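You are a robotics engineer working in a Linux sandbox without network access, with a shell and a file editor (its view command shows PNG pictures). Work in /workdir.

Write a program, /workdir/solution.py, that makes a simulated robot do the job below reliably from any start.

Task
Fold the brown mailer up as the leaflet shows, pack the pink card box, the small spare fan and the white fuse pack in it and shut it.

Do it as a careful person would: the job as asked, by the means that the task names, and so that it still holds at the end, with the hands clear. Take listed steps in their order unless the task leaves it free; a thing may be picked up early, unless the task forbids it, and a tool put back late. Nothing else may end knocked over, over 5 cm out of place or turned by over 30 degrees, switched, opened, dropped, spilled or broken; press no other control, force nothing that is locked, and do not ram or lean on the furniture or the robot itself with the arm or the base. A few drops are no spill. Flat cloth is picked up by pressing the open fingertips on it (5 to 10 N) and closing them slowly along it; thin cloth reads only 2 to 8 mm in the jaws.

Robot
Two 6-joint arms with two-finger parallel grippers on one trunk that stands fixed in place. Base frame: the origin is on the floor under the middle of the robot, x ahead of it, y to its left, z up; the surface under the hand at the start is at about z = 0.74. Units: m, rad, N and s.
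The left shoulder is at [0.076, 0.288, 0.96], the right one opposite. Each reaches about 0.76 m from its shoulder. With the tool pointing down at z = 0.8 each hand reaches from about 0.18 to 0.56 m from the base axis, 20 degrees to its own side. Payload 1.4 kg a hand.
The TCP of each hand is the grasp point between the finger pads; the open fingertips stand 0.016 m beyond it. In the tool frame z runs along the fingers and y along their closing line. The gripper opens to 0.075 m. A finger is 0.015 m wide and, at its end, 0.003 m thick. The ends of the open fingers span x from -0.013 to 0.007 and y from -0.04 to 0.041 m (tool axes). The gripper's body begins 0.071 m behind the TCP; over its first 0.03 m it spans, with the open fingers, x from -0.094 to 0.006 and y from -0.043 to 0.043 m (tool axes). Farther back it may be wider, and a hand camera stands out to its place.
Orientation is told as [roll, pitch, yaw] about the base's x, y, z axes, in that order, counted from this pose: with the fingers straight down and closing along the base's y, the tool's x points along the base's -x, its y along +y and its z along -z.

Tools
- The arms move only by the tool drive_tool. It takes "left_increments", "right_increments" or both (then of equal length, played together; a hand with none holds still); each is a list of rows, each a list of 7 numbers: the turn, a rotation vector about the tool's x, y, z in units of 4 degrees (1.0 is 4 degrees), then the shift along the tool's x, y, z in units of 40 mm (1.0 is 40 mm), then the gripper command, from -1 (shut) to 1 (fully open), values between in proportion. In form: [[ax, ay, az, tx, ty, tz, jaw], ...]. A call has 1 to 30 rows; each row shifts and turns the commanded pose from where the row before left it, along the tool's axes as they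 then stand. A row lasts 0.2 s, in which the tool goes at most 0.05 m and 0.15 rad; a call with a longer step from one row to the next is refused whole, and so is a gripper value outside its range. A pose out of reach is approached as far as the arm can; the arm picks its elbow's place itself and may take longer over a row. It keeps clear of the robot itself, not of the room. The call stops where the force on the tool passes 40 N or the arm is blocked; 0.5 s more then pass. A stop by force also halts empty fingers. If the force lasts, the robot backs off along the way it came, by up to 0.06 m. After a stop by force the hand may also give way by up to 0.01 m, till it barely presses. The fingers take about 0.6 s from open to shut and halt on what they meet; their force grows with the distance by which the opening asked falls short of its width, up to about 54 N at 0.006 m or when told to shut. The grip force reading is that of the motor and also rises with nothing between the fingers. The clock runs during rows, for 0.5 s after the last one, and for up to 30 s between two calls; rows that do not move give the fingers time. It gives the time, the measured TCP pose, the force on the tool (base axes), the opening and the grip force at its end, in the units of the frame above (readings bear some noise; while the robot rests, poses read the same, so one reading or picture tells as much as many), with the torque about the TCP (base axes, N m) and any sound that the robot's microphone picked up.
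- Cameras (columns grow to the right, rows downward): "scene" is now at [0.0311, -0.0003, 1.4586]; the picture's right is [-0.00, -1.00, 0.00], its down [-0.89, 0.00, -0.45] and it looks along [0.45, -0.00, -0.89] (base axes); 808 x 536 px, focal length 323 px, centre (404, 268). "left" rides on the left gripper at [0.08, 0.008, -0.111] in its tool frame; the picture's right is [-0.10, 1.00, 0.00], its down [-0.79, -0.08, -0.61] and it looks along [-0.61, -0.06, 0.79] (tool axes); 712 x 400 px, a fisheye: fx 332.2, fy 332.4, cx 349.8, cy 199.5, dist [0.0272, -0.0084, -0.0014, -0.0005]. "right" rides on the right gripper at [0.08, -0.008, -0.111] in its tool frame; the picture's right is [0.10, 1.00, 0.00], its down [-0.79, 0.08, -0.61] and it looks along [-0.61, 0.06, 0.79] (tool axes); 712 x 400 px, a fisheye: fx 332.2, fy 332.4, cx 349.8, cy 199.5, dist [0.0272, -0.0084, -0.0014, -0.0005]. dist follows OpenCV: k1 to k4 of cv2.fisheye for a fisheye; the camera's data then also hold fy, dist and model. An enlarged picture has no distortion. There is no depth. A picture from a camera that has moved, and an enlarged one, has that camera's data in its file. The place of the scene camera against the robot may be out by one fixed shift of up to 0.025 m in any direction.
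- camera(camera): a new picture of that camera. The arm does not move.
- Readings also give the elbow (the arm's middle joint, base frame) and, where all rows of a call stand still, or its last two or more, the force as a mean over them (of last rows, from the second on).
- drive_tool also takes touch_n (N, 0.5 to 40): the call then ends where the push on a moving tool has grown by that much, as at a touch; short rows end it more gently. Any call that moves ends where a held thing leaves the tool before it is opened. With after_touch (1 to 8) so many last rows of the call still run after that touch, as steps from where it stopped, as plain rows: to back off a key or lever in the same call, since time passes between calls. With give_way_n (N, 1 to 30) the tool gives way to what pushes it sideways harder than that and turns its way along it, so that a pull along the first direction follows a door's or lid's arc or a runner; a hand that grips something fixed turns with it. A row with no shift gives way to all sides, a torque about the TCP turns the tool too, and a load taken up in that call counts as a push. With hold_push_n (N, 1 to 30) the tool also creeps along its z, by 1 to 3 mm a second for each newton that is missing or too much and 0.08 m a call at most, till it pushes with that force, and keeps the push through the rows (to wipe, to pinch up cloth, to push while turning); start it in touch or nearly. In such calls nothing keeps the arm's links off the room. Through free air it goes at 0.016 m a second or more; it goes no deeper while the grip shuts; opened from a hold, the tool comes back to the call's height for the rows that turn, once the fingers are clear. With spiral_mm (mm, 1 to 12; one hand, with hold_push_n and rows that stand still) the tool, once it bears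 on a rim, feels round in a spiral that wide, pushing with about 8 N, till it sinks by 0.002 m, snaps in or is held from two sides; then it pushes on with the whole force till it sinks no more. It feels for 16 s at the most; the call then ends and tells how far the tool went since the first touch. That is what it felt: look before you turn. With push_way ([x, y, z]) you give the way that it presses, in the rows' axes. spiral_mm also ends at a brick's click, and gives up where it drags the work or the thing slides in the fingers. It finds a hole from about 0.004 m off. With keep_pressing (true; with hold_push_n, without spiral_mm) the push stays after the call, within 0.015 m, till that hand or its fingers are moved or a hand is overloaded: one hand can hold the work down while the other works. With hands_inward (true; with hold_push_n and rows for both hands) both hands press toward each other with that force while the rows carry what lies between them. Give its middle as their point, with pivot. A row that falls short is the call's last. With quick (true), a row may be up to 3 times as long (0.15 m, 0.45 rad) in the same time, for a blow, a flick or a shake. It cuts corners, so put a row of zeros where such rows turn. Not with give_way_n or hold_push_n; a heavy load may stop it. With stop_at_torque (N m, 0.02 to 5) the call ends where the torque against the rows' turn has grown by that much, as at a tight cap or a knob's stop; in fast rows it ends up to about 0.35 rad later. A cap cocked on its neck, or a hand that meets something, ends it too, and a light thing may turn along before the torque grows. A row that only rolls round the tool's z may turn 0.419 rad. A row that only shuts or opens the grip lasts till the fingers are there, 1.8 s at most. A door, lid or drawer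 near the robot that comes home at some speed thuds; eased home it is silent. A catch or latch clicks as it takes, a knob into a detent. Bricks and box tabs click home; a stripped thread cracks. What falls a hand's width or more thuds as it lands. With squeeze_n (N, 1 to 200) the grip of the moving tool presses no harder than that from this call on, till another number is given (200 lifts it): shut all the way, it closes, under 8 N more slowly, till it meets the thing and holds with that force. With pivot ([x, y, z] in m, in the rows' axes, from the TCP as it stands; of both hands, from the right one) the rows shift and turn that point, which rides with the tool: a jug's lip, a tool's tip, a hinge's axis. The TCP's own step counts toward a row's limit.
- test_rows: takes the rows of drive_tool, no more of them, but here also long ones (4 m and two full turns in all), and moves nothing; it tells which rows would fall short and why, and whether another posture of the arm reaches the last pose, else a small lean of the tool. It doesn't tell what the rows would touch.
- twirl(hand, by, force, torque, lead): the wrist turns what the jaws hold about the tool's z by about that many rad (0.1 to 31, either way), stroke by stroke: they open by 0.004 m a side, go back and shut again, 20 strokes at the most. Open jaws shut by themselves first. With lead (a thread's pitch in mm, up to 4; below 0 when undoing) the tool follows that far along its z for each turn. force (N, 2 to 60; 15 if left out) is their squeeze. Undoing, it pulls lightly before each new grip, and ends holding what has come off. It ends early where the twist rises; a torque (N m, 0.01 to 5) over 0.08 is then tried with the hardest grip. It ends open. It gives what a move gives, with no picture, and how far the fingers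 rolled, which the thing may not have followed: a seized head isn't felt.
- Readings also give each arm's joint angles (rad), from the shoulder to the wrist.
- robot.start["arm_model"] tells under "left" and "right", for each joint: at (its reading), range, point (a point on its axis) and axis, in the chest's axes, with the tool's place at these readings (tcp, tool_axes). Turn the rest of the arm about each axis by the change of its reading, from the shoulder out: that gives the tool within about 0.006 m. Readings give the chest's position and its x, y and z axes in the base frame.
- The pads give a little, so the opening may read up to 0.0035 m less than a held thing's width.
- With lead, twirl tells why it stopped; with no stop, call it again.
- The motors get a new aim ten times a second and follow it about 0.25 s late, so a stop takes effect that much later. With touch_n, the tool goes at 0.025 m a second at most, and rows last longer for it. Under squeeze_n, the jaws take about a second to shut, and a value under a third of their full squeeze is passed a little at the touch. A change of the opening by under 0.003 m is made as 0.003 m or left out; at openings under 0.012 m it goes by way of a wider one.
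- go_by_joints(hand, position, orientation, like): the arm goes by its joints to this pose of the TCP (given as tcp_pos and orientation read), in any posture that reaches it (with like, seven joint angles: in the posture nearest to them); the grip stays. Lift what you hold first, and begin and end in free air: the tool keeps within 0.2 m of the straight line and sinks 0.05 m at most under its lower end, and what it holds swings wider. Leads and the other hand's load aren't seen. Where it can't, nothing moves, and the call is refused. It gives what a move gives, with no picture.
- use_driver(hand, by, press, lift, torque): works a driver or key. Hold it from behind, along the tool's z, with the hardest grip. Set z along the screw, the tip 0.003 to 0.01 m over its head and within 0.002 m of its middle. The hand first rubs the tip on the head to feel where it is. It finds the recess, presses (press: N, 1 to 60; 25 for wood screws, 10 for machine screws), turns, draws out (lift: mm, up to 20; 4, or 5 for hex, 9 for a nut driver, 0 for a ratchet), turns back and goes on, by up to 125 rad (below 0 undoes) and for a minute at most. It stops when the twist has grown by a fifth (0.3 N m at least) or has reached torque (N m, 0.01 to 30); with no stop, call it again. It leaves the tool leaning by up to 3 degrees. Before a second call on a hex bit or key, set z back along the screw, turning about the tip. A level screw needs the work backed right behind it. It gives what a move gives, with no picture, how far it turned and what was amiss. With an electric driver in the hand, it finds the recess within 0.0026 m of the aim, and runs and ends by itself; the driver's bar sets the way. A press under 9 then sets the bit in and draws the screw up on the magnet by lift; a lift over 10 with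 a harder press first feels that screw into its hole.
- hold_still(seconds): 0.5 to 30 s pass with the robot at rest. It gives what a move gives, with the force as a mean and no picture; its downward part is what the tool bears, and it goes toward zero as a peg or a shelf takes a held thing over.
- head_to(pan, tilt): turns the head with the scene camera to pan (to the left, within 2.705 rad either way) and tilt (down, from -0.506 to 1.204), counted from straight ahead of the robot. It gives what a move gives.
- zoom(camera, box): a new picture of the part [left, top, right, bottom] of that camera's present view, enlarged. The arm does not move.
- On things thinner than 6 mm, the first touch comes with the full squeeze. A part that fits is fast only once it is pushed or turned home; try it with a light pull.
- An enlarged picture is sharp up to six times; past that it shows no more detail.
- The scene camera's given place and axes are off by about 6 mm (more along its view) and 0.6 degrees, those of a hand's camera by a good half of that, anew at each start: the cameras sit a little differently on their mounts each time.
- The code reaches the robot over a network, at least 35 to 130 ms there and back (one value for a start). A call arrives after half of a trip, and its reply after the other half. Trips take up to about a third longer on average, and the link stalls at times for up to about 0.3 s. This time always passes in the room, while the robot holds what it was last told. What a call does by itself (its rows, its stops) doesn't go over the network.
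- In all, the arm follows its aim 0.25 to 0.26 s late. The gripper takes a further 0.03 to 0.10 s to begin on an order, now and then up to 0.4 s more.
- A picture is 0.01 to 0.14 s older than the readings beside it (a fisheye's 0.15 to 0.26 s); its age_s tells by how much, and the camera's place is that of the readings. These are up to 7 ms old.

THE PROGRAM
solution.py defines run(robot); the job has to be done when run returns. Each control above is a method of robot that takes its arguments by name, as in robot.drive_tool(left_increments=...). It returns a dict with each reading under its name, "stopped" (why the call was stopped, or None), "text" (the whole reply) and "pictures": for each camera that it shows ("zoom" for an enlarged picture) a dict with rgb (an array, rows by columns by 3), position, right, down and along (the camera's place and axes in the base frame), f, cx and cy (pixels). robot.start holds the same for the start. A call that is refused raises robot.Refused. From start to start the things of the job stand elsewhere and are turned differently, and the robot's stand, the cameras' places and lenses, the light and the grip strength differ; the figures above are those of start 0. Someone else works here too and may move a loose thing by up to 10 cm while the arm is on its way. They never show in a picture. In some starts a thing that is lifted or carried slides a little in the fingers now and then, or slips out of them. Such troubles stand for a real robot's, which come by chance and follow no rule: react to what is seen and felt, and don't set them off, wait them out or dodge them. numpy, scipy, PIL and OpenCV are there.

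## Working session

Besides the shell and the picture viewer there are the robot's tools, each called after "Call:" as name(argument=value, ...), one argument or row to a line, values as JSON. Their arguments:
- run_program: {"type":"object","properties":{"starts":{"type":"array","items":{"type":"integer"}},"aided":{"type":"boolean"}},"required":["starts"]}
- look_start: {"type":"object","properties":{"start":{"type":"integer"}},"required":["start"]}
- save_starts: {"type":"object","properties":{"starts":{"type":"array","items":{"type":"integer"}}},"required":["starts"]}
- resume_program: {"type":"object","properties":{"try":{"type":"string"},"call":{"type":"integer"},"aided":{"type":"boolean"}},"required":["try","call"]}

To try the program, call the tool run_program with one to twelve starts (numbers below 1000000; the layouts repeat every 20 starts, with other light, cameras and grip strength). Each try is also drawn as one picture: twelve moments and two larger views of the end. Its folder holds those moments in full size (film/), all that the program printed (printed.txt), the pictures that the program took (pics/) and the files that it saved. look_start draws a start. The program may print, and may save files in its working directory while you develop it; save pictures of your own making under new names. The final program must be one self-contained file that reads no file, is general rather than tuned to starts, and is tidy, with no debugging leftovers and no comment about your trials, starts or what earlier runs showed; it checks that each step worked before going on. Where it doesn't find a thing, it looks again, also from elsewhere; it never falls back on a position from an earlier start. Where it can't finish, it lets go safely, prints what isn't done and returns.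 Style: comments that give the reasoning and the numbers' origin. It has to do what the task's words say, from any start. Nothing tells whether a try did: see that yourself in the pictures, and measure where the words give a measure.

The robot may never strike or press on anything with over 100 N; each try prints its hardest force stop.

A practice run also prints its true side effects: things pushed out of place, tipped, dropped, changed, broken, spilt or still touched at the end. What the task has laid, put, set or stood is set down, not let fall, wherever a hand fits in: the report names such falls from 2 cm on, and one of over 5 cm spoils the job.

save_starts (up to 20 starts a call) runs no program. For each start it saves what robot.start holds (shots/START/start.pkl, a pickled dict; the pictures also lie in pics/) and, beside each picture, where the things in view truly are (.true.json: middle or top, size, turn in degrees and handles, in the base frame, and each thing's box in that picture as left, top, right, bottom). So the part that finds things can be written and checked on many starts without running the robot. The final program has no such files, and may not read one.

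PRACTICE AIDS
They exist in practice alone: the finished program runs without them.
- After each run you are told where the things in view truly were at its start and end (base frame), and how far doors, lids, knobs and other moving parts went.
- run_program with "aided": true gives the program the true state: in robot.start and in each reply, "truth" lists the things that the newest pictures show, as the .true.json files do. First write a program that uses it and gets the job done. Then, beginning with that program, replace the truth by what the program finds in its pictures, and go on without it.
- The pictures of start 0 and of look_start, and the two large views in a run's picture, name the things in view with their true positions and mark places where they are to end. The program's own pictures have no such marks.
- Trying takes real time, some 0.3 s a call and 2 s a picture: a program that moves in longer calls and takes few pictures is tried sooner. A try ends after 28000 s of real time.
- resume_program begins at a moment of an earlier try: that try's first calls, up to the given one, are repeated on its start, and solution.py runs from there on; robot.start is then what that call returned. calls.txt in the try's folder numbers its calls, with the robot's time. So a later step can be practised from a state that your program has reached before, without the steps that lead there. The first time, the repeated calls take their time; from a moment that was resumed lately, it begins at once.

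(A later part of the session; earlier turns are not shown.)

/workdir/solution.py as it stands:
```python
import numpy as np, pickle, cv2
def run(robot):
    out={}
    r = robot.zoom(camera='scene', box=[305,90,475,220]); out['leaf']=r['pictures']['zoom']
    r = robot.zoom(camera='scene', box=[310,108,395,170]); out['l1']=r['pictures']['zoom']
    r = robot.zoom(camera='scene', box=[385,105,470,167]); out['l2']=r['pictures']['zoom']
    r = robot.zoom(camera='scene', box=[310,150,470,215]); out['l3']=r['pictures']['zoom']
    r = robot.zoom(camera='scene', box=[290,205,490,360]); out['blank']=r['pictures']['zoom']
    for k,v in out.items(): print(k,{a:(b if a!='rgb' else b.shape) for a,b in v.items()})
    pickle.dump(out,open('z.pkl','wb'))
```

Call:
run_program(
  starts=[16],
  aided=true,
)

```text
start 16: the program ran to its end; ended at 0 s after 5 calls; force stops 0; side effects: none; picture: runs/003_start16/film.png
truly, at the start (base frame, m): brown mailer middle [0.477, 0.015, 0.741], turned -111.0 degrees; pink card box middle [0.579, -0.493, 0.748], turned -32.0 degrees; brown mailer inside top [0.481, 0.014, 0.743], turned -111.0 degrees; small spare fan middle [0.49, 0.289, 0.748], turned -99.0 degrees; white fuse pack middle [0.424, -0.379, 0.748], turned -107.0 degrees; brown mailer right inner wall middle [0.408, -0.16, 0.741], turned to -0.0 degrees (shut 90.0, open 0.0); brown mailer right wall top middle [0.42, -0.129, 0.741], turned to -0.0 degrees (shut 90.0, open 0.0); brown mailer right outer wall middle [0.433, -0.096, 0.741], turned to -0.0 degrees (shut 90.0, open 0.0); brown mailer right front ear middle [0.362, -0.055, 0.741], turned to -0.0 degrees (shut 90.0, open 0.0); brown mailer right back ear middle [0.513, -0.115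, 0.741], turned to 0.0 degrees (shut 90.0, open 0.0); brown mailer right lid wing middle [0.593, -0.138, 0.741], turned to 0.0 degrees (shut 90.0, open 0.0); brown mailer front wall middle [0.4, 0.046, 0.741], turned to 0.0 degrees (shut 90.0, open 0.0); brown mailer back wall middle [0.554, -0.015, 0.741], turned to -0.0 degrees (shut 90.0, open 0.0); brown mailer left front ear middle [0.44, 0.145, 0.741], turned to -0.0 degrees (shut 90.0, open 0.0); brown mailer lid middle [0.63, -0.045, 0.741], turned to -0.0 degrees (shut 90.0, open 0.0); brown mailer left inner wall middle [0.546, 0.191, 0.741], turned to -0.0 degrees (shut 90.0, open 0.0)
truly, at the end (base frame, m): brown mailer middle [0.477, 0.015, 0.741], turned -111.0 degrees; pink card box middle [0.579, -0.493, 0.748], turned -32.0 degrees; brown mailer inside top [0.481, 0.014, 0.743], turned -111.0 degrees; small spare fan middle [0.49, 0.289, 0.748], turned -99.0 degrees; white fuse pack middle [0.424, -0.379, 0.748], turned -107.0 degrees; brown mailer right inner wall middle [0.408, -0.16, 0.741], turned to -0.0 degrees (shut 90.0, open 0.0); brown mailer right wall top middle [0.42, -0.129, 0.741], turned to -0.0 degrees (shut 90.0, open 0.0); brown mailer right outer wall middle [0.433, -0.096, 0.741], turned to -0.0 degrees (shut 90.0, open 0.0); brown mailer right front ear middle [0.362, -0.055, 0.741], turned to -0.0 degrees (shut 90.0, open 0.0); brown mailer right back ear middle [0.513, -0.115, 0.741], turned to 0.0 degrees (shut 90.0, open 0.0); brown mailer right lid wing middle [0.593, -0.138, 0.741], turned to 0.0 degrees (shut 90.0, open 0.0); brown mailer front wall middle [0.4, 0.046, 0.741], turned to 0.0 degrees (shut 90.0, open 0.0); brown mailer back wall middle [0.554, -0.015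, 0.741], turned to -0.0 degrees (shut 90.0, open 0.0); brown mailer left front ear middle [0.44, 0.145, 0.741], turned to -0.0 degrees (shut 90.0, open 0.0); brown mailer lid middle [0.63, -0.045, 0.741], turned to -0.0 degrees (shut 90.0, open 0.0); brown mailer left inner wall middle [0.546, 0.191, 0.741], turned to -0.0 degrees (shut 90.0, open 0.0)
truly, parts that move: brown mailer right inner wall turns from 90 (shut) to 0 (open) degrees: -0 at the start, -0 to -0 on the way, -0 at the end; brown mailer right wall top turns from 90 (shut) to 0 (open) degrees: -0 at the start, -0 to -0 on the way, -0 at the end; brown mailer right outer wall turns from 90 (shut) to 0 (open) degrees: -0 at the start, -0 to -0 on the way, -0 at the end; brown mailer right front ear turns from 90 (shut) to 0 (open) degrees: -0 at the start, -0 to -0 on the way, -0 at the end; brown mailer right back ear turns from 90 (shut) to 0 (open) degrees: 0 at the start, 0 to 0 on the way, 0 at the end; brown mailer right lid wing turns from 90 (shut) to 0 (open) degrees: 0 at the start, 0 to 0 on the way, 0 at the end; brown mailer front wall turns from 90 (shut) to 0 (open) degrees: 0 at the start, 0 to 0 on the way, 0 at the end; brown mailer back wall turns from 90 (shut) to 0 (open) degrees: -0 at the start, -0 to -0 on the way, -0 at the end
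leaf {'position': array([ 0.0457, -0.0057,  1.4726]), 'right': array([-0.0612, -0.9981,  0.    ]), 'down': array([-0.803 ,  0.0492, -0.5939]), 'along': array([ 0.5928, -0.0363, -0.8045]), 'f': 1392.4, 'cx': 461.7, 'cy': 733.9, 'age_s': 0.034, 'rgb': (536, 808, 3)}
l1 {'position': array([ 0.0457, -0.0057,  1.4726]), 'right': array([-0.0612, -0.9981,  0.    ]), 'down': array([-0.803 ,  0.0492, -0.5939]), 'along': array([ 0.5928, -0.0363, -0.8045]), 'f': 2919.6, 'cx': 849.2, 'cy': 1383.2, 'age_s': 0.014, 'rgb': (536, 808, 3)}
l2 {'position': array([ 0.0457, -0.0057,  1.4726]), 'right': array([-0.0612, -0.9981,  0.    ]), 'down': array([-0.803 ,  0.0492, -0.5939]), 'along': array([ 0.5928, -0.0363, -0.8045]), 'f': 2919.6, 'cx': 200.8, 'cy': 1409.2, 'age_s': 0.038, 'rgb': (536, 808, 3)}
l3 {'position': array([ 0.0457, -0.0057,  1.4726]), 'right': array([-0.0612, -0.9981,  0.    ]), 'down': array([-0.803 ,  0.0492, -0.5939]), 'along': array([ 0.5928, -0.0363, -0.8045]), 'f': 1705.4, 'cx': 474.7, 'cy': 699.8, 'age_s': 0.041, 'rgb': (536, 808, 3)}
blank {'position': array([ 0.0457, -0.0057,  1.4726]), 'right': array([-0.0612, -0.9981,  0.    ]), 'down': array([-0.803 ,  0.0492, -0.5939]), 'along': array([ 0.5928, -0.0363, -0.8045]), 'f': 1167.8, 'cx': 452.4, 'cy': 217.9, 'age_s': 0.031, 'rgb': (536, 808, 3)}
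```

```bash
cd /workdir; ls runs/*; ls runs/*/pics; cat runs/002_start16/calls.txt
```

```text
runs/002_start16:
calls.txt
film
film.png
pics
printed.txt
solution.py

runs/003_start16:
calls.txt
film
film.png
pics
printed.txt
solution.py
z.pkl
runs/002_start16/pics:
000_left.json
000_left.png
000_right.json
000_right.png
000_scene.json
000_scene.png
002_scene.json
002_scene.png

runs/003_start16/pics:
000_left.json
000_left.png
000_right.json
000_right.png
000_scene.json
000_scene.png
001_zoom.json
001_zoom.png
002_zoom.json
002_zoom.png
003_zoom.json
003_zoom.png
004_zoom.json
004_zoom.png
005_zoom.json
005_zoom.png
1 1.2 s head_to
2 1.3 s camera
```

View /workdir/runs/003_start16/pics/001_zoom.png

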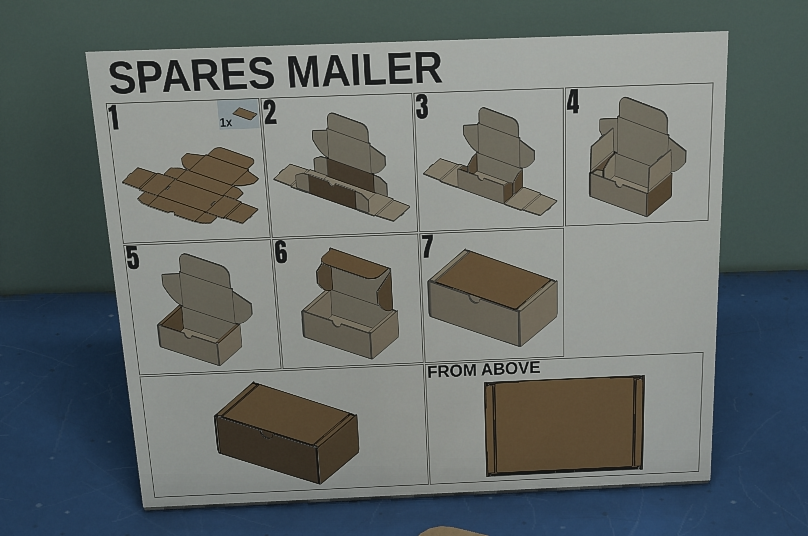

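View /workdir/runs/003_start16/pics/002_zoom.png

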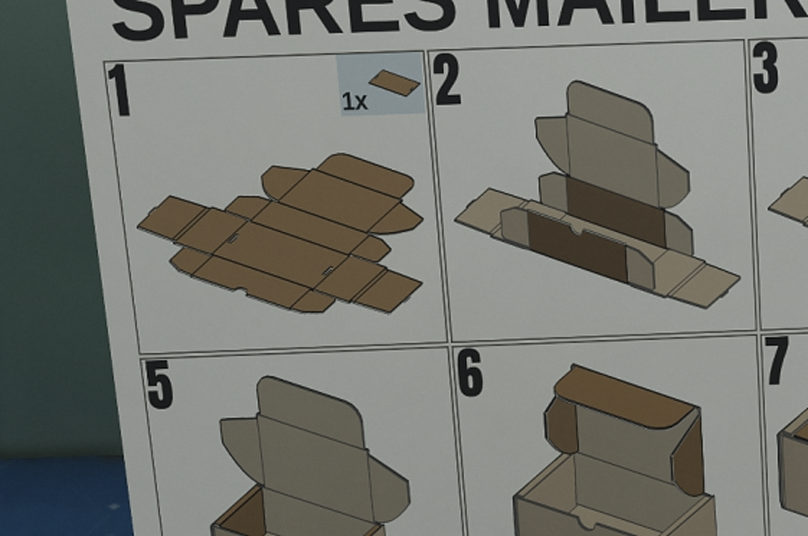

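View /workdir/runs/003_start16/pics/003_zoom.png

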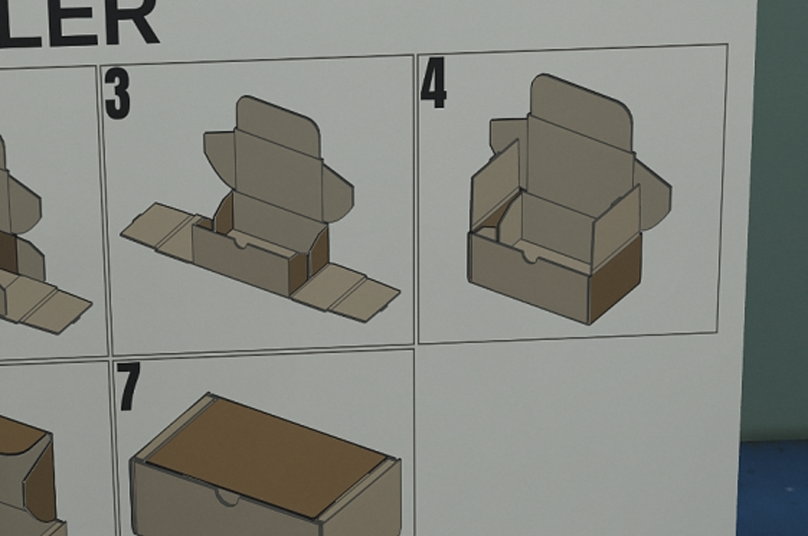

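View /workdir/runs/003_start16/pics/005_zoom.png

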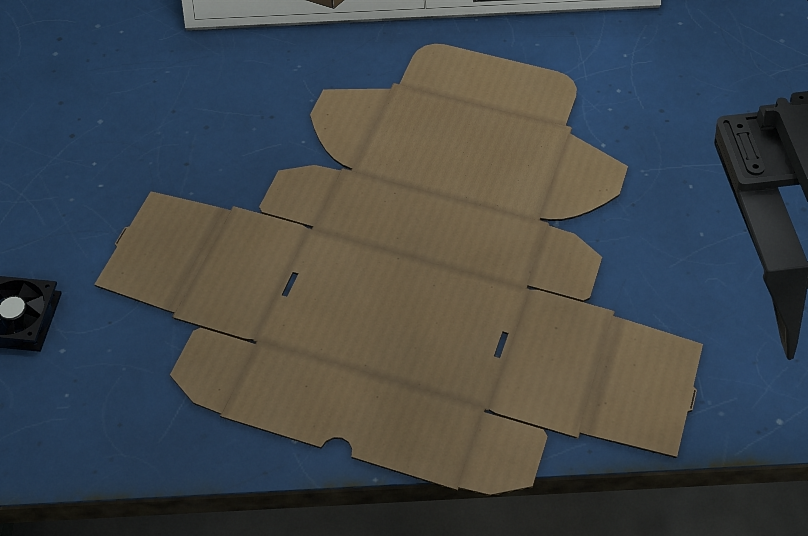

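```bash
cd /workdir; cat > rect.py <<'E'
import pickle,numpy as np,cv2,json
z=pickle.load(open('runs/003_start16/z.pkl','rb'))['blank']
c=np.array([0.477,0.015]); yaw=np.radians(-111.4)
ex=np.array([np.cos(yaw),np.sin(yaw)]); ey=np.array([-ex[1],ex[0]])
S=3000
u,v=np.meshgrid(np.arange(-0.24,0.24,1/S),np.arange(0.29,-0.14,-1/S))
P=np.dstack([c[0]+u*ex[0]+v*ey[0],c[1]+u*ex[1]+v*ey[1],0*u+0.743])-z['position']
d=P@z['along']
mx=(z['cx']+z['f']*(P@z['right'])/d).astype('f4'); my=(z['cy']+z['f']*(P@z['down'])/d).astype('f4')
im=cv2.remap(z['rgb'],mx,my,cv2.INTER_CUBIC)
im=np.clip(im*1.5,0,255).astype('u1')
for k in range(-24,25,2):
    x=int((k/100+0.24)*S); cv2.line(im,(x,0),(x,12),(255,255,0)); cv2.putText(im,str(k),(x-8,26),0,0.4,(255,255,0))
for k in range(-14,29,2):
    y=int((0.29-k/100)*S); cv2.line(im,(0,y),(12,y),(255,255,0)); cv2.putText(im,str(k),(14,y+4),0,0.4,(255,255,0))
cv2.imwrite('pics/rect.png',im[:,:,::-1])
# hinge places in the mailer frame, averaged over starts
from collections import defaultdict
A=defaultdict(list)
for i in range(20):
    T={}
    for cc in ['scene','left','right']:
        for t in json.load(open(f'shots/{i}/pics/000_{cc}.true.json'))['things']: T[t['name']]=t
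    m=T['brown mailer']
    # yaw from the far points
    pts=[t for t in T.values() if 'inner wall' in t['name']]
    yaw=np.radians(m['yaw'])
    if len(pts)==2:
        d=np.array(T['brown mailer right inner wall']['handles'][0])-np.array(T['brown mailer left inner wall']['handles'][0]); yaw=np.arctan2(d[1],d[0])
    R=np.array([[np.cos(yaw),-np.sin(yaw),0],[np.sin(yaw),np.cos(yaw),0],[0,0,1]])
    for n,t in T.items():
        if 'pivot' in t:
            A[n].append(np.r_[(np.array(t['centre'])-m['centre'])@R,(np.array(t['pivot'])-m['centre'])@R,(np.array(t.get('handles',[t['centre']])[0])-m['centre'])@R,np.array(t['axis'])@R/1000])
        elif 'inside' in n: A[n].append(np.r_[(np.array(t['top'])-m['centre'])@R])
for n in sorted(A): print(n,len(A[n]),np.round(np.mean(A[n],0)*1000,1).tolist())
E
python3 rect.py
```

```text
brown mailer back wall 16 [-0.2, 83.0, 0.0, -0.3, 51.3, 0.0, -0.2, 83.0, 0.0, 1.0, 0.0, 0.0]
brown mailer front wall 16 [0.1, -82.6, 0.0, 0.1, -51.6, 0.0, 0.1, -82.6, 0.0, -1.0, -0.0, 0.0]
brown mailer inside 20 [-0.1, 3.9, 2.0]
brown mailer left back ear 14 [-107.7, 81.4, 0.0, -85.1, 83.6, 0.0, -124.5, 77.5, 0.0, -0.0, 1.0, 0.0]
brown mailer left front ear 18 [-107.5, -81.8, 0.0, -84.8, -84.0, 0.0, -124.3, -78.0, 0.0, -0.0, 1.0, 0.0]
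brown mailer left inner wall 17 [-188.7, -0.4, 0.0, -158.1, -0.3, 0.0, -212.2, -0.5, 0.0, -0.0, 1.0, 0.0]
brown mailer left lid wing 9 [-100.9, 163.7, 0.0, -77.9, 162.3, 0.0, -123.9, 173.5, 0.0, -0.0, 1.0, 0.0]
brown mailer left outer wall 16 [-120.1, -0.2, 0.0, -88.2, -0.2, 0.0, -120.1, -0.2, 0.0, -0.0, 1.0, 0.0]
brown mailer left wall top 17 [-154.7, -0.3, 0.0, -151.3, -0.3, 0.0, -154.7, -0.3, 0.0, -0.0, 1.0, 0.0]
brown mailer lid 7 [-0.8, 164.1, 0.0, -0.4, 114.4, 0.0, -0.8, 164.1, 0.0, 1.0, 0.0, 0.0]
brown mailer right back ear 14 [107.4, 81.6, 0.0, 84.5, 83.8, 0.0, 124.0, 77.9, 0.0, 0.0, -1.0, 0.0]
brown mailer right front ear 16 [107.7, -81.5, 0.0, 84.9, -83.7, 0.0, 124.5, -77.8, 0.0, 0.0, -1.0, 0.0]
brown mailer right inner wall 14 [188.7, -0.1, 0.0, 158.1, -0.2, 0.0, 212.3, -0.0, 0.0, 0.0, -1.0, 0.0]
brown mailer right lid wing 9 [99.4, 164.1, 0.0, 76.4, 162.9, 0.0, 122.5, 174.2, 0.0, 0.0, -1.0, 0.0]
brown mailer right outer wall 18 [119.9, 0.0, 0.0, 88.2, 0.2, 0.0, 119.9, 0.0, 0.0, 0.0, -1.0, 0.0]
brown mailer right wall top 15 [154.9, 0.0, 0.0, 151.3, 0.1, 0.0, 154.9, 0.0, 0.0, 0.0, -1.0, 0.0]
brown mailer tuck flap 5 [-1.3, 242.0, 0.0, -1.1, 214.1, 0.0, -1.3, 261.9, 0.0, 1.0, 0.0, 0.0]
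```

View /workdir/pics/rect.png

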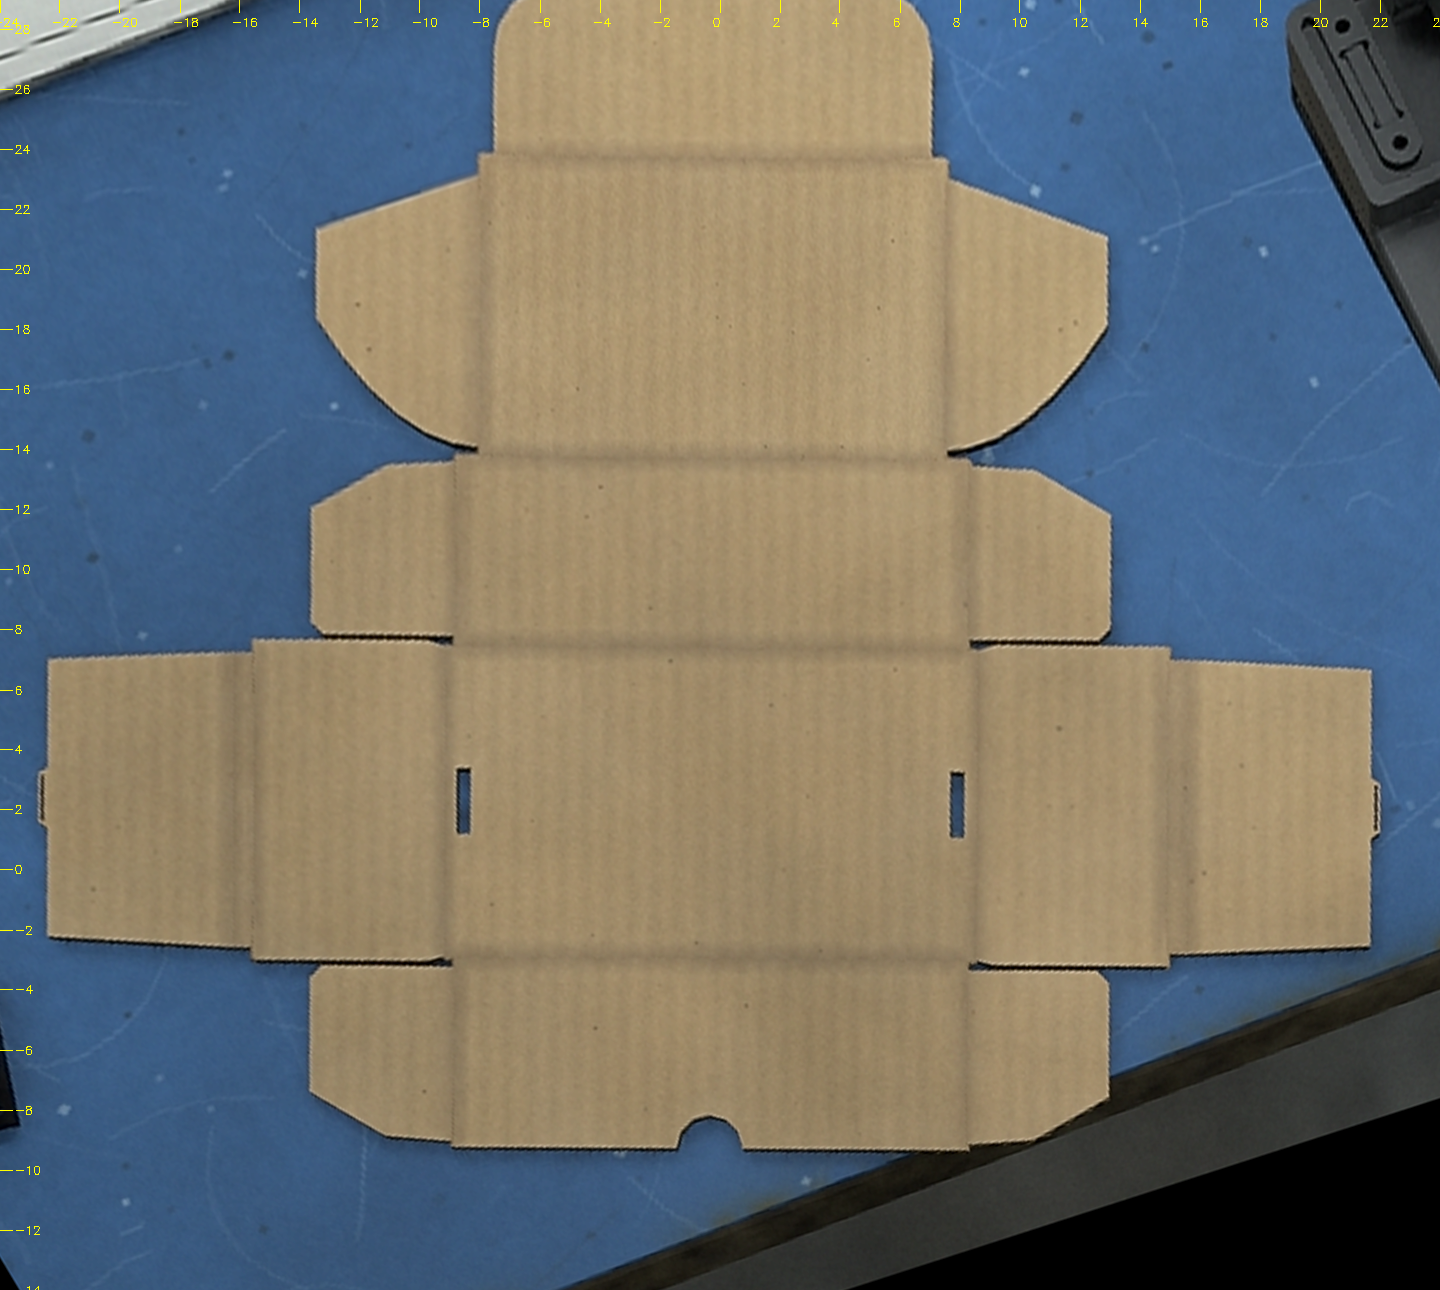

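```bash
cd /workdir
cat > lib0.py <<'E'
import numpy as np, cv2, pickle
from scipy.spatial.transform import Rotation as Rot
np.set_printoptions(precision=4, suppress=True, linewidth=200)
R0 = np.diag([-1.0, 1.0, -1.0])
def rv(v): return Rot.from_rotvec(v).as_matrix()
def logR(R): return Rot.from_matrix(R).as_rotvec()
def rpyR(o): return Rot.from_euler('xyz', o).as_matrix() @ R0
def Rrpy(R): return Rot.from_matrix(R @ R0).as_euler('xyz')
def deg(r,p,y): return rpyR(np.radians([r,p,y]))
class Bot:
    def __init__(s, robot):
        s.robot=robot; s.last=robot.start; s.cmd={}; s.jaw={}; s.log=[]
        for h in ('left','right'):
            s.cmd[h]=s.pose(h); s.jaw[h]=s.last[h+'_opening']/0.075*2-1
    def pose(s,h): return np.array(s.last[h+'_tcp_pos']), rpyR(s.last[h+'_orientation'])
    def rows(s,h,path):
        p,R=s.cmd[h]; out=[]
        for (p1,R1,j) in path:
            out.append([*(np.degrees(logR(R.T@R1))/4),*(R.T@(p1-p)/0.04),float(j)]); p,R=p1,R1
        return [[float(x) for x in r] for r in out]
    def run(s,paths,**kw):
        n=max(len(p) for p in paths.values())
        paths={h:p+[p[-1]]*(n-len(p)) for h,p in paths.items()}
        for i in range(0,n,30):
            a={h+'_increments':s.rows(h,p[i:i+30]) for h,p in paths.items()}
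            s.last=s.robot.drive_tool(**a,**kw)
            for h,p in paths.items():
                e=p[i:i+30][-1]; s.cmd[h]=(e[0],e[1]); s.jaw[h]=e[2]
            s.log.append((dict(s.cmd),s.last))
            if s.last['stopped']:
                print('STOPPED',s.last['stopped']); break
        return s.last
    def line(s,h,p=None,R=None,jaw=None,step=0.03,turn=0.12,frm=None,n=None):
        p0,Ra=frm or s.cmd[h]
        p=p0 if p is None else np.array(p,float); R=Ra if R is None else R
        w=logR(Ra.T@R)
        n=n or int(max(1,np.ceil(np.linalg.norm(p-p0)/step),np.ceil(np.linalg.norm(w)/turn)))
        j=s.jaw[h] if jaw is None else jaw
        return [(p0+(p-p0)*k/n,Ra@rv(w*k/n),j) for k in range(1,n+1)]
    def go(s,h,p=None,R=None,jaw=None,step=0.03,hold=0,**kw):
        L=s.line(h,p,R,jaw,step); return s.run({h:L+[L[-1]]*hold},**kw)
    def show(s,h,tag=''):
        p,R=s.pose(h); pc,Rc=s.cmd[h]
        print(tag,h[0],'t',s.last['time'],'p',p,'err mm',np.round((p-pc)*1000,1),'deg',np.round(np.degrees(logR(R@Rc.T)),1),'F',s.last[h+'_force'],'op',s.last[h+'_opening'])
E
cat > exp.py <<'E'
def run(robot):
    b=Bot(robot)
    r=b.go('left',[0.33,0.15,0.90],deg(0,0,0)); b.show('left'); print(r['text'][:1500]); print(list(r['pictures']))
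    for i in range(3):
        b.go('left'); b.show('left','still')
    for d in ([0.02,0,0],[-0.02,0,0],[0,0.02,0],[0,-0.02,0],[0,0,0.02],[0,0,-0.02],[0,0,0.002],[0,0,0.002],[0,0,0.002],[0.002,0,0],[0.002,0,0],[0.002,0,0]):
        b.go('left',b.cmd['left'][0]+d,hold=2); b.show('left',str(d))
    # gripper shape
    b.run({'left':b.line('left',[0.36,0.12,0.95],deg(0,0,0),jaw=-1),'right':b.line('right',[0.36,-0.12,0.95],deg(0,0,0))})
    b.run({'right':b.line('right',[0.36,-0.05,0.97],deg(0,-80,0)),'left':b.line('left',[0.36,0.14,0.97],deg(-80,0,0))})
    b.show('left');b.show('right')
    robot.camera(camera='scene')
    robot.zoom(camera='scene',box=[240,120,440,260])
    robot.zoom(camera='scene',box=[380,130,520,300])
    pickle.dump(b.log,open('log.pkl','wb'))
E
cat lib0.py exp.py > solution.py
```

```text
(no output)
```

Call:
run_program(
  starts=[0],
  aided=true,
)

```text
start 0: the program ran to its end; ended at 22 s after 21 calls; force stops 0; side effects: none; picture: runs/004_start0/film.png
truly, at the start (base frame, m): brown mailer middle [0.323, -0.016, 0.741], turned -94.0 degrees; pink card box middle [0.43, -0.286, 0.748], turned 121.0 degrees; brown mailer inside top [0.327, -0.016, 0.743], turned -94.0 degrees; small spare fan middle [0.427, 0.31, 0.748], turned -158.0 degrees; white fuse pack middle [0.508, -0.228, 0.748], turned 112.0 degrees; brown mailer right inner wall middle [0.311, -0.204, 0.741], turned to -0.0 degrees (shut 90.0, open 0.0); brown mailer left outer wall middle [0.331, 0.104, 0.741], turned to -0.0 degrees (shut 90.0, open 0.0); brown mailer right wall top middle [0.313, -0.171, 0.741], turned to -0.0 degrees (shut 90.0, open 0.0); brown mailer left wall top middle [0.333, 0.138, 0.741], turned to -0.0 degrees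 (shut 90.0, open 0.0); brown mailer left front ear middle [0.249, 0.096, 0.741], turned to -0.0 degrees (shut 90.0, open 0.0); brown mailer left back ear middle [0.412, 0.086, 0.741], turned to 0.0 degrees (shut 90.0, open 0.0); brown mailer right outer wall middle [0.316, -0.136, 0.741], turned to -0.0 degrees (shut 90.0, open 0.0); brown mailer left inner wall middle [0.335, 0.172, 0.741], turned to -0.0 degrees (shut 90.0, open 0.0); brown mailer right back ear middle [0.398, -0.129, 0.741], turned to 0.0 degrees (shut 90.0, open 0.0); brown mailer front wall middle [0.241, -0.011, 0.741], turned to -0.0 degrees (shut 90.0, open 0.0); brown mailer back wall middle [0.406, -0.021, 0.741], turned to -0.0 degrees (shut 90.0, open 0.0)
truly, at the end (base frame, m): brown mailer middle [0.323, -0.016, 0.741], turned -94.0 degrees; pink card box middle [0.43, -0.286, 0.748], turned 121.0 degrees; brown mailer inside top [0.327, -0.016, 0.743], turned -94.0 degrees; small spare fan middle [0.427, 0.31, 0.748], turned -158.0 degrees; white fuse pack middle [0.508, -0.228, 0.748], turned 112.0 degrees; brown mailer left wall top middle [0.333, 0.138, 0.741], turned to -0.0 degrees (shut 90.0, open 0.0); brown mailer left inner wall middle [0.335, 0.172, 0.741], turned to -0.0 degrees (shut 90.0, open 0.0); brown mailer left outer wall middle [0.331, 0.104, 0.741], turned to -0.0 degrees (shut 90.0, open 0.0); brown mailer left back ear middle [0.412, 0.086, 0.741], turned to 0.0 degrees (shut 90.0, open 0.0); brown mailer back wall middle [0.406, -0.021, 0.741], turned to -0.0 degrees (shut 90.0, open 0.0); brown mailer right back ear middle [0.398, -0.129, 0.741], turned to 0.0 degrees (shut 90.0, open 0.0); brown mailer right outer wall middle [0.316, -0.136, 0.741], turned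 to -0.0 degrees (shut 90.0, open 0.0); brown mailer left front ear middle [0.249, 0.096, 0.741], turned to -0.0 degrees (shut 90.0, open 0.0); brown mailer front wall middle [0.241, -0.011, 0.741], turned to -0.0 degrees (shut 90.0, open 0.0); brown mailer right wall top middle [0.313, -0.171, 0.741], turned to -0.0 degrees (shut 90.0, open 0.0); brown mailer left lid wing middle [0.494, 0.073, 0.741], turned to 0.0 degrees (shut 90.0, open 0.0)
truly, parts that move: brown mailer right inner wall turns from 90 (shut) to 0 (open) degrees: -0 at the start, -0 to -0 on the way, -0 at the end; brown mailer left outer wall turns from 90 (shut) to 0 (open) degrees: -0 at the start, -0 to -0 on the way, -0 at the end; brown mailer right wall top turns from 90 (shut) to 0 (open) degrees: -0 at the start, -0 to -0 on the way, -0 at the end; brown mailer left wall top turns from 90 (shut) to 0 (open) degrees: -0 at the start, -0 to -0 on the way, -0 at the end; brown mailer left front ear turns from 90 (shut) to 0 (open) degrees: -0 at the start, -0 to -0 on the way, -0 at the end; brown mailer left back ear turns from 90 (shut) to 0 (open) degrees: 0 at the start, 0 to 0 on the way, 0 at the end; brown mailer right outer wall turns from 90 (shut) to 0 (open) degrees: -0 at the start, -0 to -0 on the way, -0 at the end; brown mailer left inner wall turns from 90 (shut) to 0 (open) degrees: -0 at the start, -0 to -0 on the way, -0 at the end
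: [0.159, 0.2531, 1.208]
right_tcp_pos: [0.3233, -0.2248, 0.9516]
right_orientation: [0.012, -0.002, 0.0]
right_force: [-0.1, -0.4, 0.0]
right_ft_torque: [0.01, -0.01, -0.04]
right_opening: 0.075
right_gripper_force: 0.1
right_joint angles: [0.234, 0.169, 0.0, 1.752, 1.215, 1.559, 0.234]
right_elbow: [0.123, -0.285, 1.22]
left joints allow a turn about the tool's z of: [2.618, -1.571]
chest position: [-0.0, -0.0001, 0.9599]
chest axes: [[1.0, 0.0, 0.0], [0.0, 1.0, 0.0], [0.0, 0.0, 1.0]]
head pan, tilt: [-0.003, 1.1]
[]
still l t 2.1 p [0.3283 0.1498 0.898 ] err mm [-1.7 -0.2 -2. ] deg [0.2 1.2 0.2] F [3.2, -1.1, -0.1] op 0.075
still l t 2.9 p [0.3283 0.1499 0.898 ] err mm [-1.7 -0.1 -2. ] deg [0.2 1.2 0.2] F [2.3, -2.2, 0.0] op 0.075
still l t 3.6 p [0.3283 0.1499 0.898 ] err mm [-1.7 -0.1 -2. ] deg [0.2 1.2 0.2] F [2.8, -0.9, -0.1] op 0.075
[0.02, 0, 0] l t 4.8 p [0.3489 0.1501 0.9032] err mm [-1.1  0.1  3.2] deg [-0.5 -0.4 -0. ] F [-3.3, 0.6, -0.9] op 0.075
[-0.02, 0, 0] l t 6.0 p [0.3299 0.1517 0.8962] err mm [-0.1  1.7 -3.8] deg [ 0.2  1.3 -0. ] F [3.5, -0.8, 0.1] op 0.075
[0, 0.02, 0] l t 7.1 p [0.3294 0.1684 0.8986] err mm [-0.6 -1.6 -1.4] deg [0.1 1.  0.1] F [2.0, -1.3, 0.5] op 0.075
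[0, -0.02, 0] l t 8.3 p [0.3265 0.1536 0.9007] err mm [-3.5  3.6  0.7] deg [-0.1  0.6 -0.2] F [-2.3, 1.2, -0.4] op 0.075
[0, 0, 0.02] l t 9.4 p [0.3285 0.1527 0.9158] err mm [-1.5  2.7 -4.2] deg [ 0.   0.8 -0.2] F [-0.9, 0.1, -1.4] op 0.075
[0, 0, -0.02] l t 10.6 p [0.3321 0.1506 0.9063] err mm [2.1 0.6 6.3] deg [-0.6 -0.4 -0.2] F [0.4, 0.0, 0.8] op 0.075
[0, 0, 0.002] l t 11.7 p [0.332  0.1507 0.9063] err mm [2.  0.7 4.3] deg [-0.6 -0.4 -0.2] F [-0.1, 0.5, 1.7] op 0.075
[0, 0, 0.002] l t 12.9 p [0.3317 0.1507 0.9064] err mm [1.7 0.7 2.4] deg [-0.5 -0.3 -0.2] F [-0.9, 0.6, -0.2] op 0.075
[0, 0, 0.002] l t 14.0 p [0.3316 0.1507 0.9065] err mm [1.6 0.7 0.5] deg [-0.5 -0.3 -0.2] F [-0.1, 0.2, 0.2] op 0.075
[0.002, 0, 0] l t 15.2 p [0.3314 0.1513 0.9065] err mm [-0.6  1.3  0.5] deg [-0.5 -0.2 -0.1] F [-2.4, 1.0, 0.0] op 0.075
[0.002, 0, 0] l t 16.3 p [0.3333 0.1505 0.9076] err mm [-0.7  0.5  1.6] deg [-0.5 -0.3 -0.1] F [-2.1, 0.7, -0.8] op 0.075
[0.002, 0, 0] l t 17.5 p [0.335  0.1499 0.9074] err mm [-1.  -0.1  1.4] deg [-0.5 -0.4 -0.1] F [-2.0, 0.8, -1.7] op 0.075
 l t 21.8 p [0.3591 0.1394 0.97  ] err mm [-0.9 -0.6  0. ] deg [ 0.4 -0.2 -0.1] F [-4.1, -3.7, 0.1] op 0.0
 r t 21.8 p [ 0.3622 -0.049   0.9749] err mm [2.2 1.  4.9] deg [0.9 0.3 0.1] F [0.4, -0.3, 2.2] op 0.075
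```

```bash
cd /workdir; ls runs/004_start0/pics runs/004_start0/film; python3 -c "
import cv2,numpy as np,glob
f=sorted(glob.glob('runs/004_start0/pics/*zoom.png'))
cv2.imwrite('pics/a.png',np.hstack([np.clip(255*(cv2.imread(x)/255.)**0.6,0,255).astype('u1') for x in f]))"
```

```text
runs/004_start0/film:
00_0s.png
01_0s.png
02_6s.png
03_6s.png
04_12s.png
05_12s.png
06_17s.png
07_17s.png
08_22s.png
09_22s.png
10_22s.png
11_22s.png

runs/004_start0/pics:
000_left.json
000_left.png
000_right.json
000_right.png
000_scene.json
000_scene.png
022_scene.json
022_scene.png
023_zoom.json
023_zoom.png
024_zoom.json
024_zoom.png
```

View /workdir/pics/a.png

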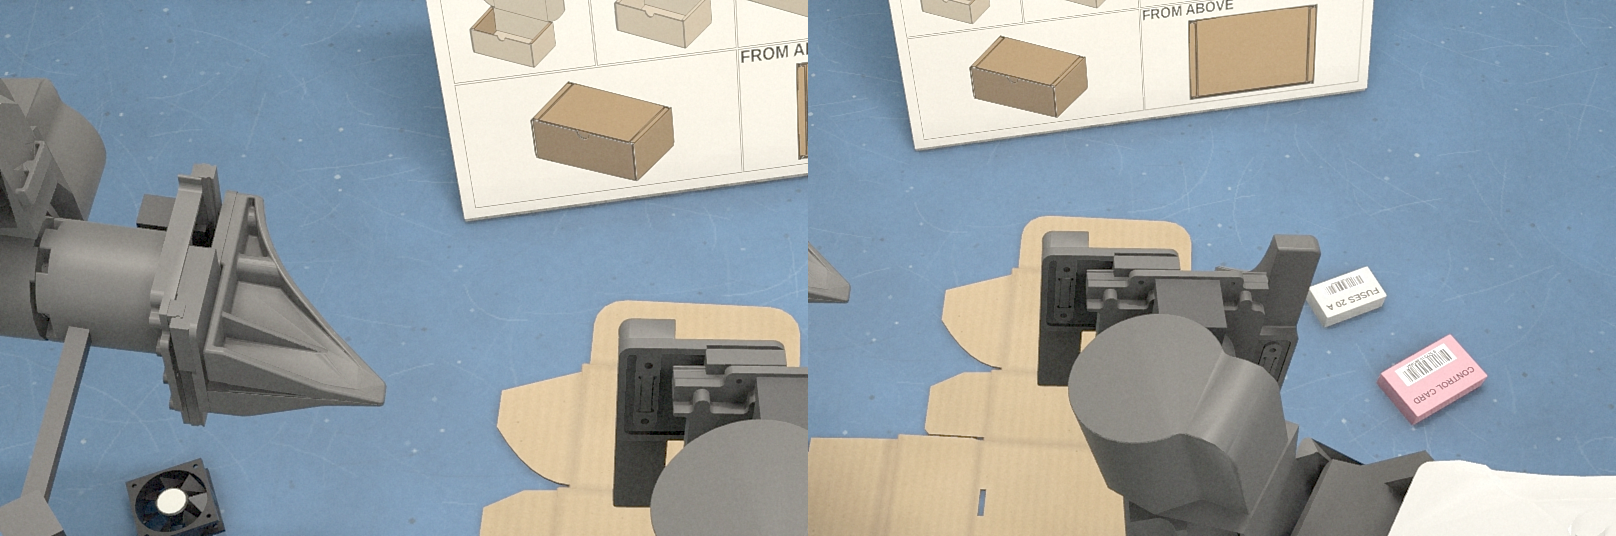

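View /workdir/runs/004_start0/film.png

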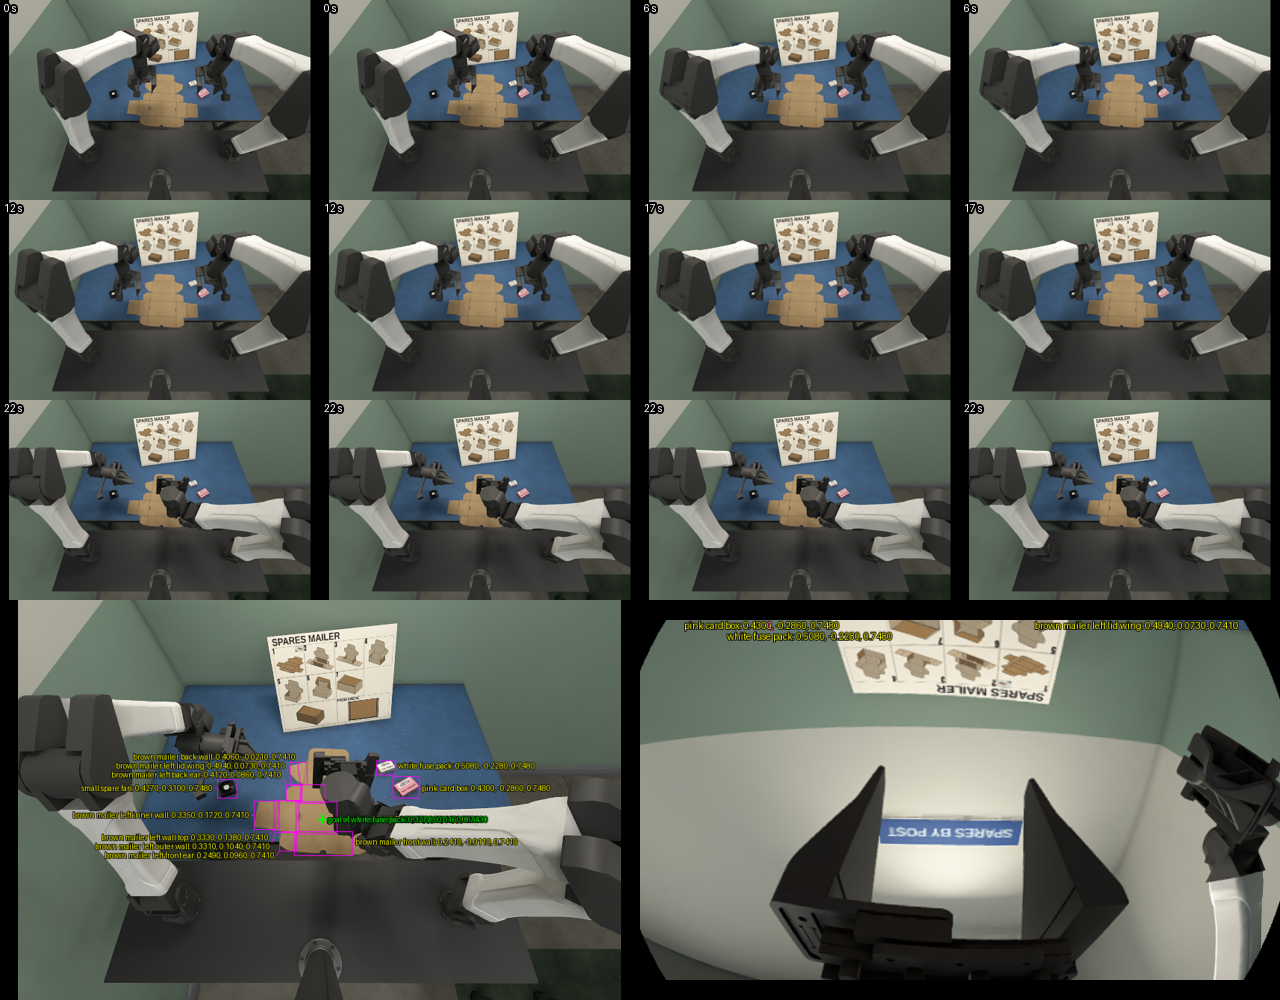

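```bash
cd /workdir; cat >> lib0.py <<'E'
class Kin:
    def __init__(s, m, chest):
        k=[0,1,3,4,5,6]
        s.q0=np.array(m['at'])[k]; s.lim=np.array(m['range'])[k]
        s.pt=np.array(m['point'])[k]+chest; ax=np.array(m['axis'])[k]; s.ax=ax/np.linalg.norm(ax,axis=1)[:,None]
        s.p0=np.array(m['tcp'])+chest; u,_,v=np.linalg.svd(np.array(m['tool_axes']).T); s.R0=u@v
    def chain(s,q):
        R=np.eye(3); t=np.zeros(3); P=[]; A=[]
        for i in range(6):
            P.append(R@s.pt[i]+t); A.append(R@s.ax[i])
            Ri=cv2.Rodrigues(s.ax[i]*(q[i]-s.q0[i]))[0]
            t=R@(s.pt[i]-Ri@s.pt[i])+t; R=R@Ri
        return R@s.p0+t, R@s.R0, np.array(P), np.array(A)
    def fk(s,q): return s.chain(q)[:2]
    def ik(s,p,R,q=None,it=40):
        q=np.array(s.q0 if q is None else q,float)
        for _ in range(it):
            pp,RR,P,A=s.chain(q)
            e=np.r_[p-pp,0.2*cv2.Rodrigues(R@RR.T)[0].ravel()]
            if np.linalg.norm(e)<1e-4: break
            J=np.vstack([np.cross(A,pp-P).T,0.2*A.T])
            d=J.T@np.linalg.solve(J@J.T+1e-4*np.eye(6),e)
            q=np.clip(q+d*min(1,0.5/max(np.abs(d).max(),1e-9)),s.lim[:,0],s.lim[:,1])
        return q,np.linalg.norm(e)
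def axesR(z,x=None,y=None):
    z=np.array(z,float); z/=np.linalg.norm(z)
    if x is None: x=np.cross(y,z)
    x=np.array(x,float); x-=z*(x@z); x/=np.linalg.norm(x)
    return np.c_[x,np.cross(z,x),z]
def zoom_at(robot,pic,p,half):
    d=np.array(p)-pic['position']; z=d@pic['along']
    u=pic['cx']+pic['f']*(d@pic['right'])/z; v=pic['cy']+pic['f']*(d@pic['down'])/z
    w=pic['f']*half/z; h=w*536/808
    return robot.zoom(camera='scene',box=[int(u-w),int(v-h),int(u+w),int(v+h)])
E
cat > exp.py <<'E'
def run(robot):
    b=Bot(robot); out=[]
    sc=robot.start['pictures']['scene']
    b.go('right',[0.25,-0.45,0.98],deg(0,0,0))
    P=np.array([0.36,0.0,1.12]); ray=P-sc['position']; ray/=np.linalg.norm(ray)
    for name,R in (('side',axesR([0,-1,0],y=ray)),('front',axesR([0,-1,0],x=-ray))):
        b.go('left',P,R,jaw=-1 if name=='side' else 0,hold=3); b.show('left')
        r=zoom_at(robot,sc,P+[0,0.08,0],0.13); out.append((name,r))
        r=zoom_at(robot,sc,P+[0,0.02,0],0.06); out.append((name,r))
    cal=[]
    b.go('left',[0.3,0.1,0.95],deg(0,0,0),jaw=1)
    poses=[([0.36,0,0.90],(0,0,0)),([0.36,0,0.82],(0,0,0)),([0.45,0.05,0.85],(0,0,0)),([0.40,0,0.85],(0,25,0)),([0.42,0,0.82],(0,-20,0)),
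      ([0.36,0.0,0.85],(0,0,-90)),([0.36,0.03,0.82],(0,-25,-90)),([0.36,-0.03,0.82],(0,30,-90)),([0.33,0.0,0.85],(0,0,-150)),([0.36,0,0.85],(0,0,-45)),([0.36,0,0.82],(-30,0,0)),([0.36,0,0.82],(30,0,0)),([0.36,0,0.85],(0,0,60)),([0.36,0,0.90],(0,0,0))]
    for h,sg in (('left',1),('right',-1)):
        for p,o in poses:
            b.go(h,[p[0],sg*p[1],p[2]],deg(sg*o[0],o[1],sg*o[2]),hold=2); b.show(h,str(o))
            r=robot.camera(camera=h); cal.append((h,b.cmd[h],r))
        b.go(h,[0.25,sg*0.45,0.98],deg(0,0,0))
    pickle.dump((out,cal,robot.start),open('log.pkl','wb'))
    print('x'*2500)
E
cat lib0.py exp.py > solution.py
```

```text
(no output)
```

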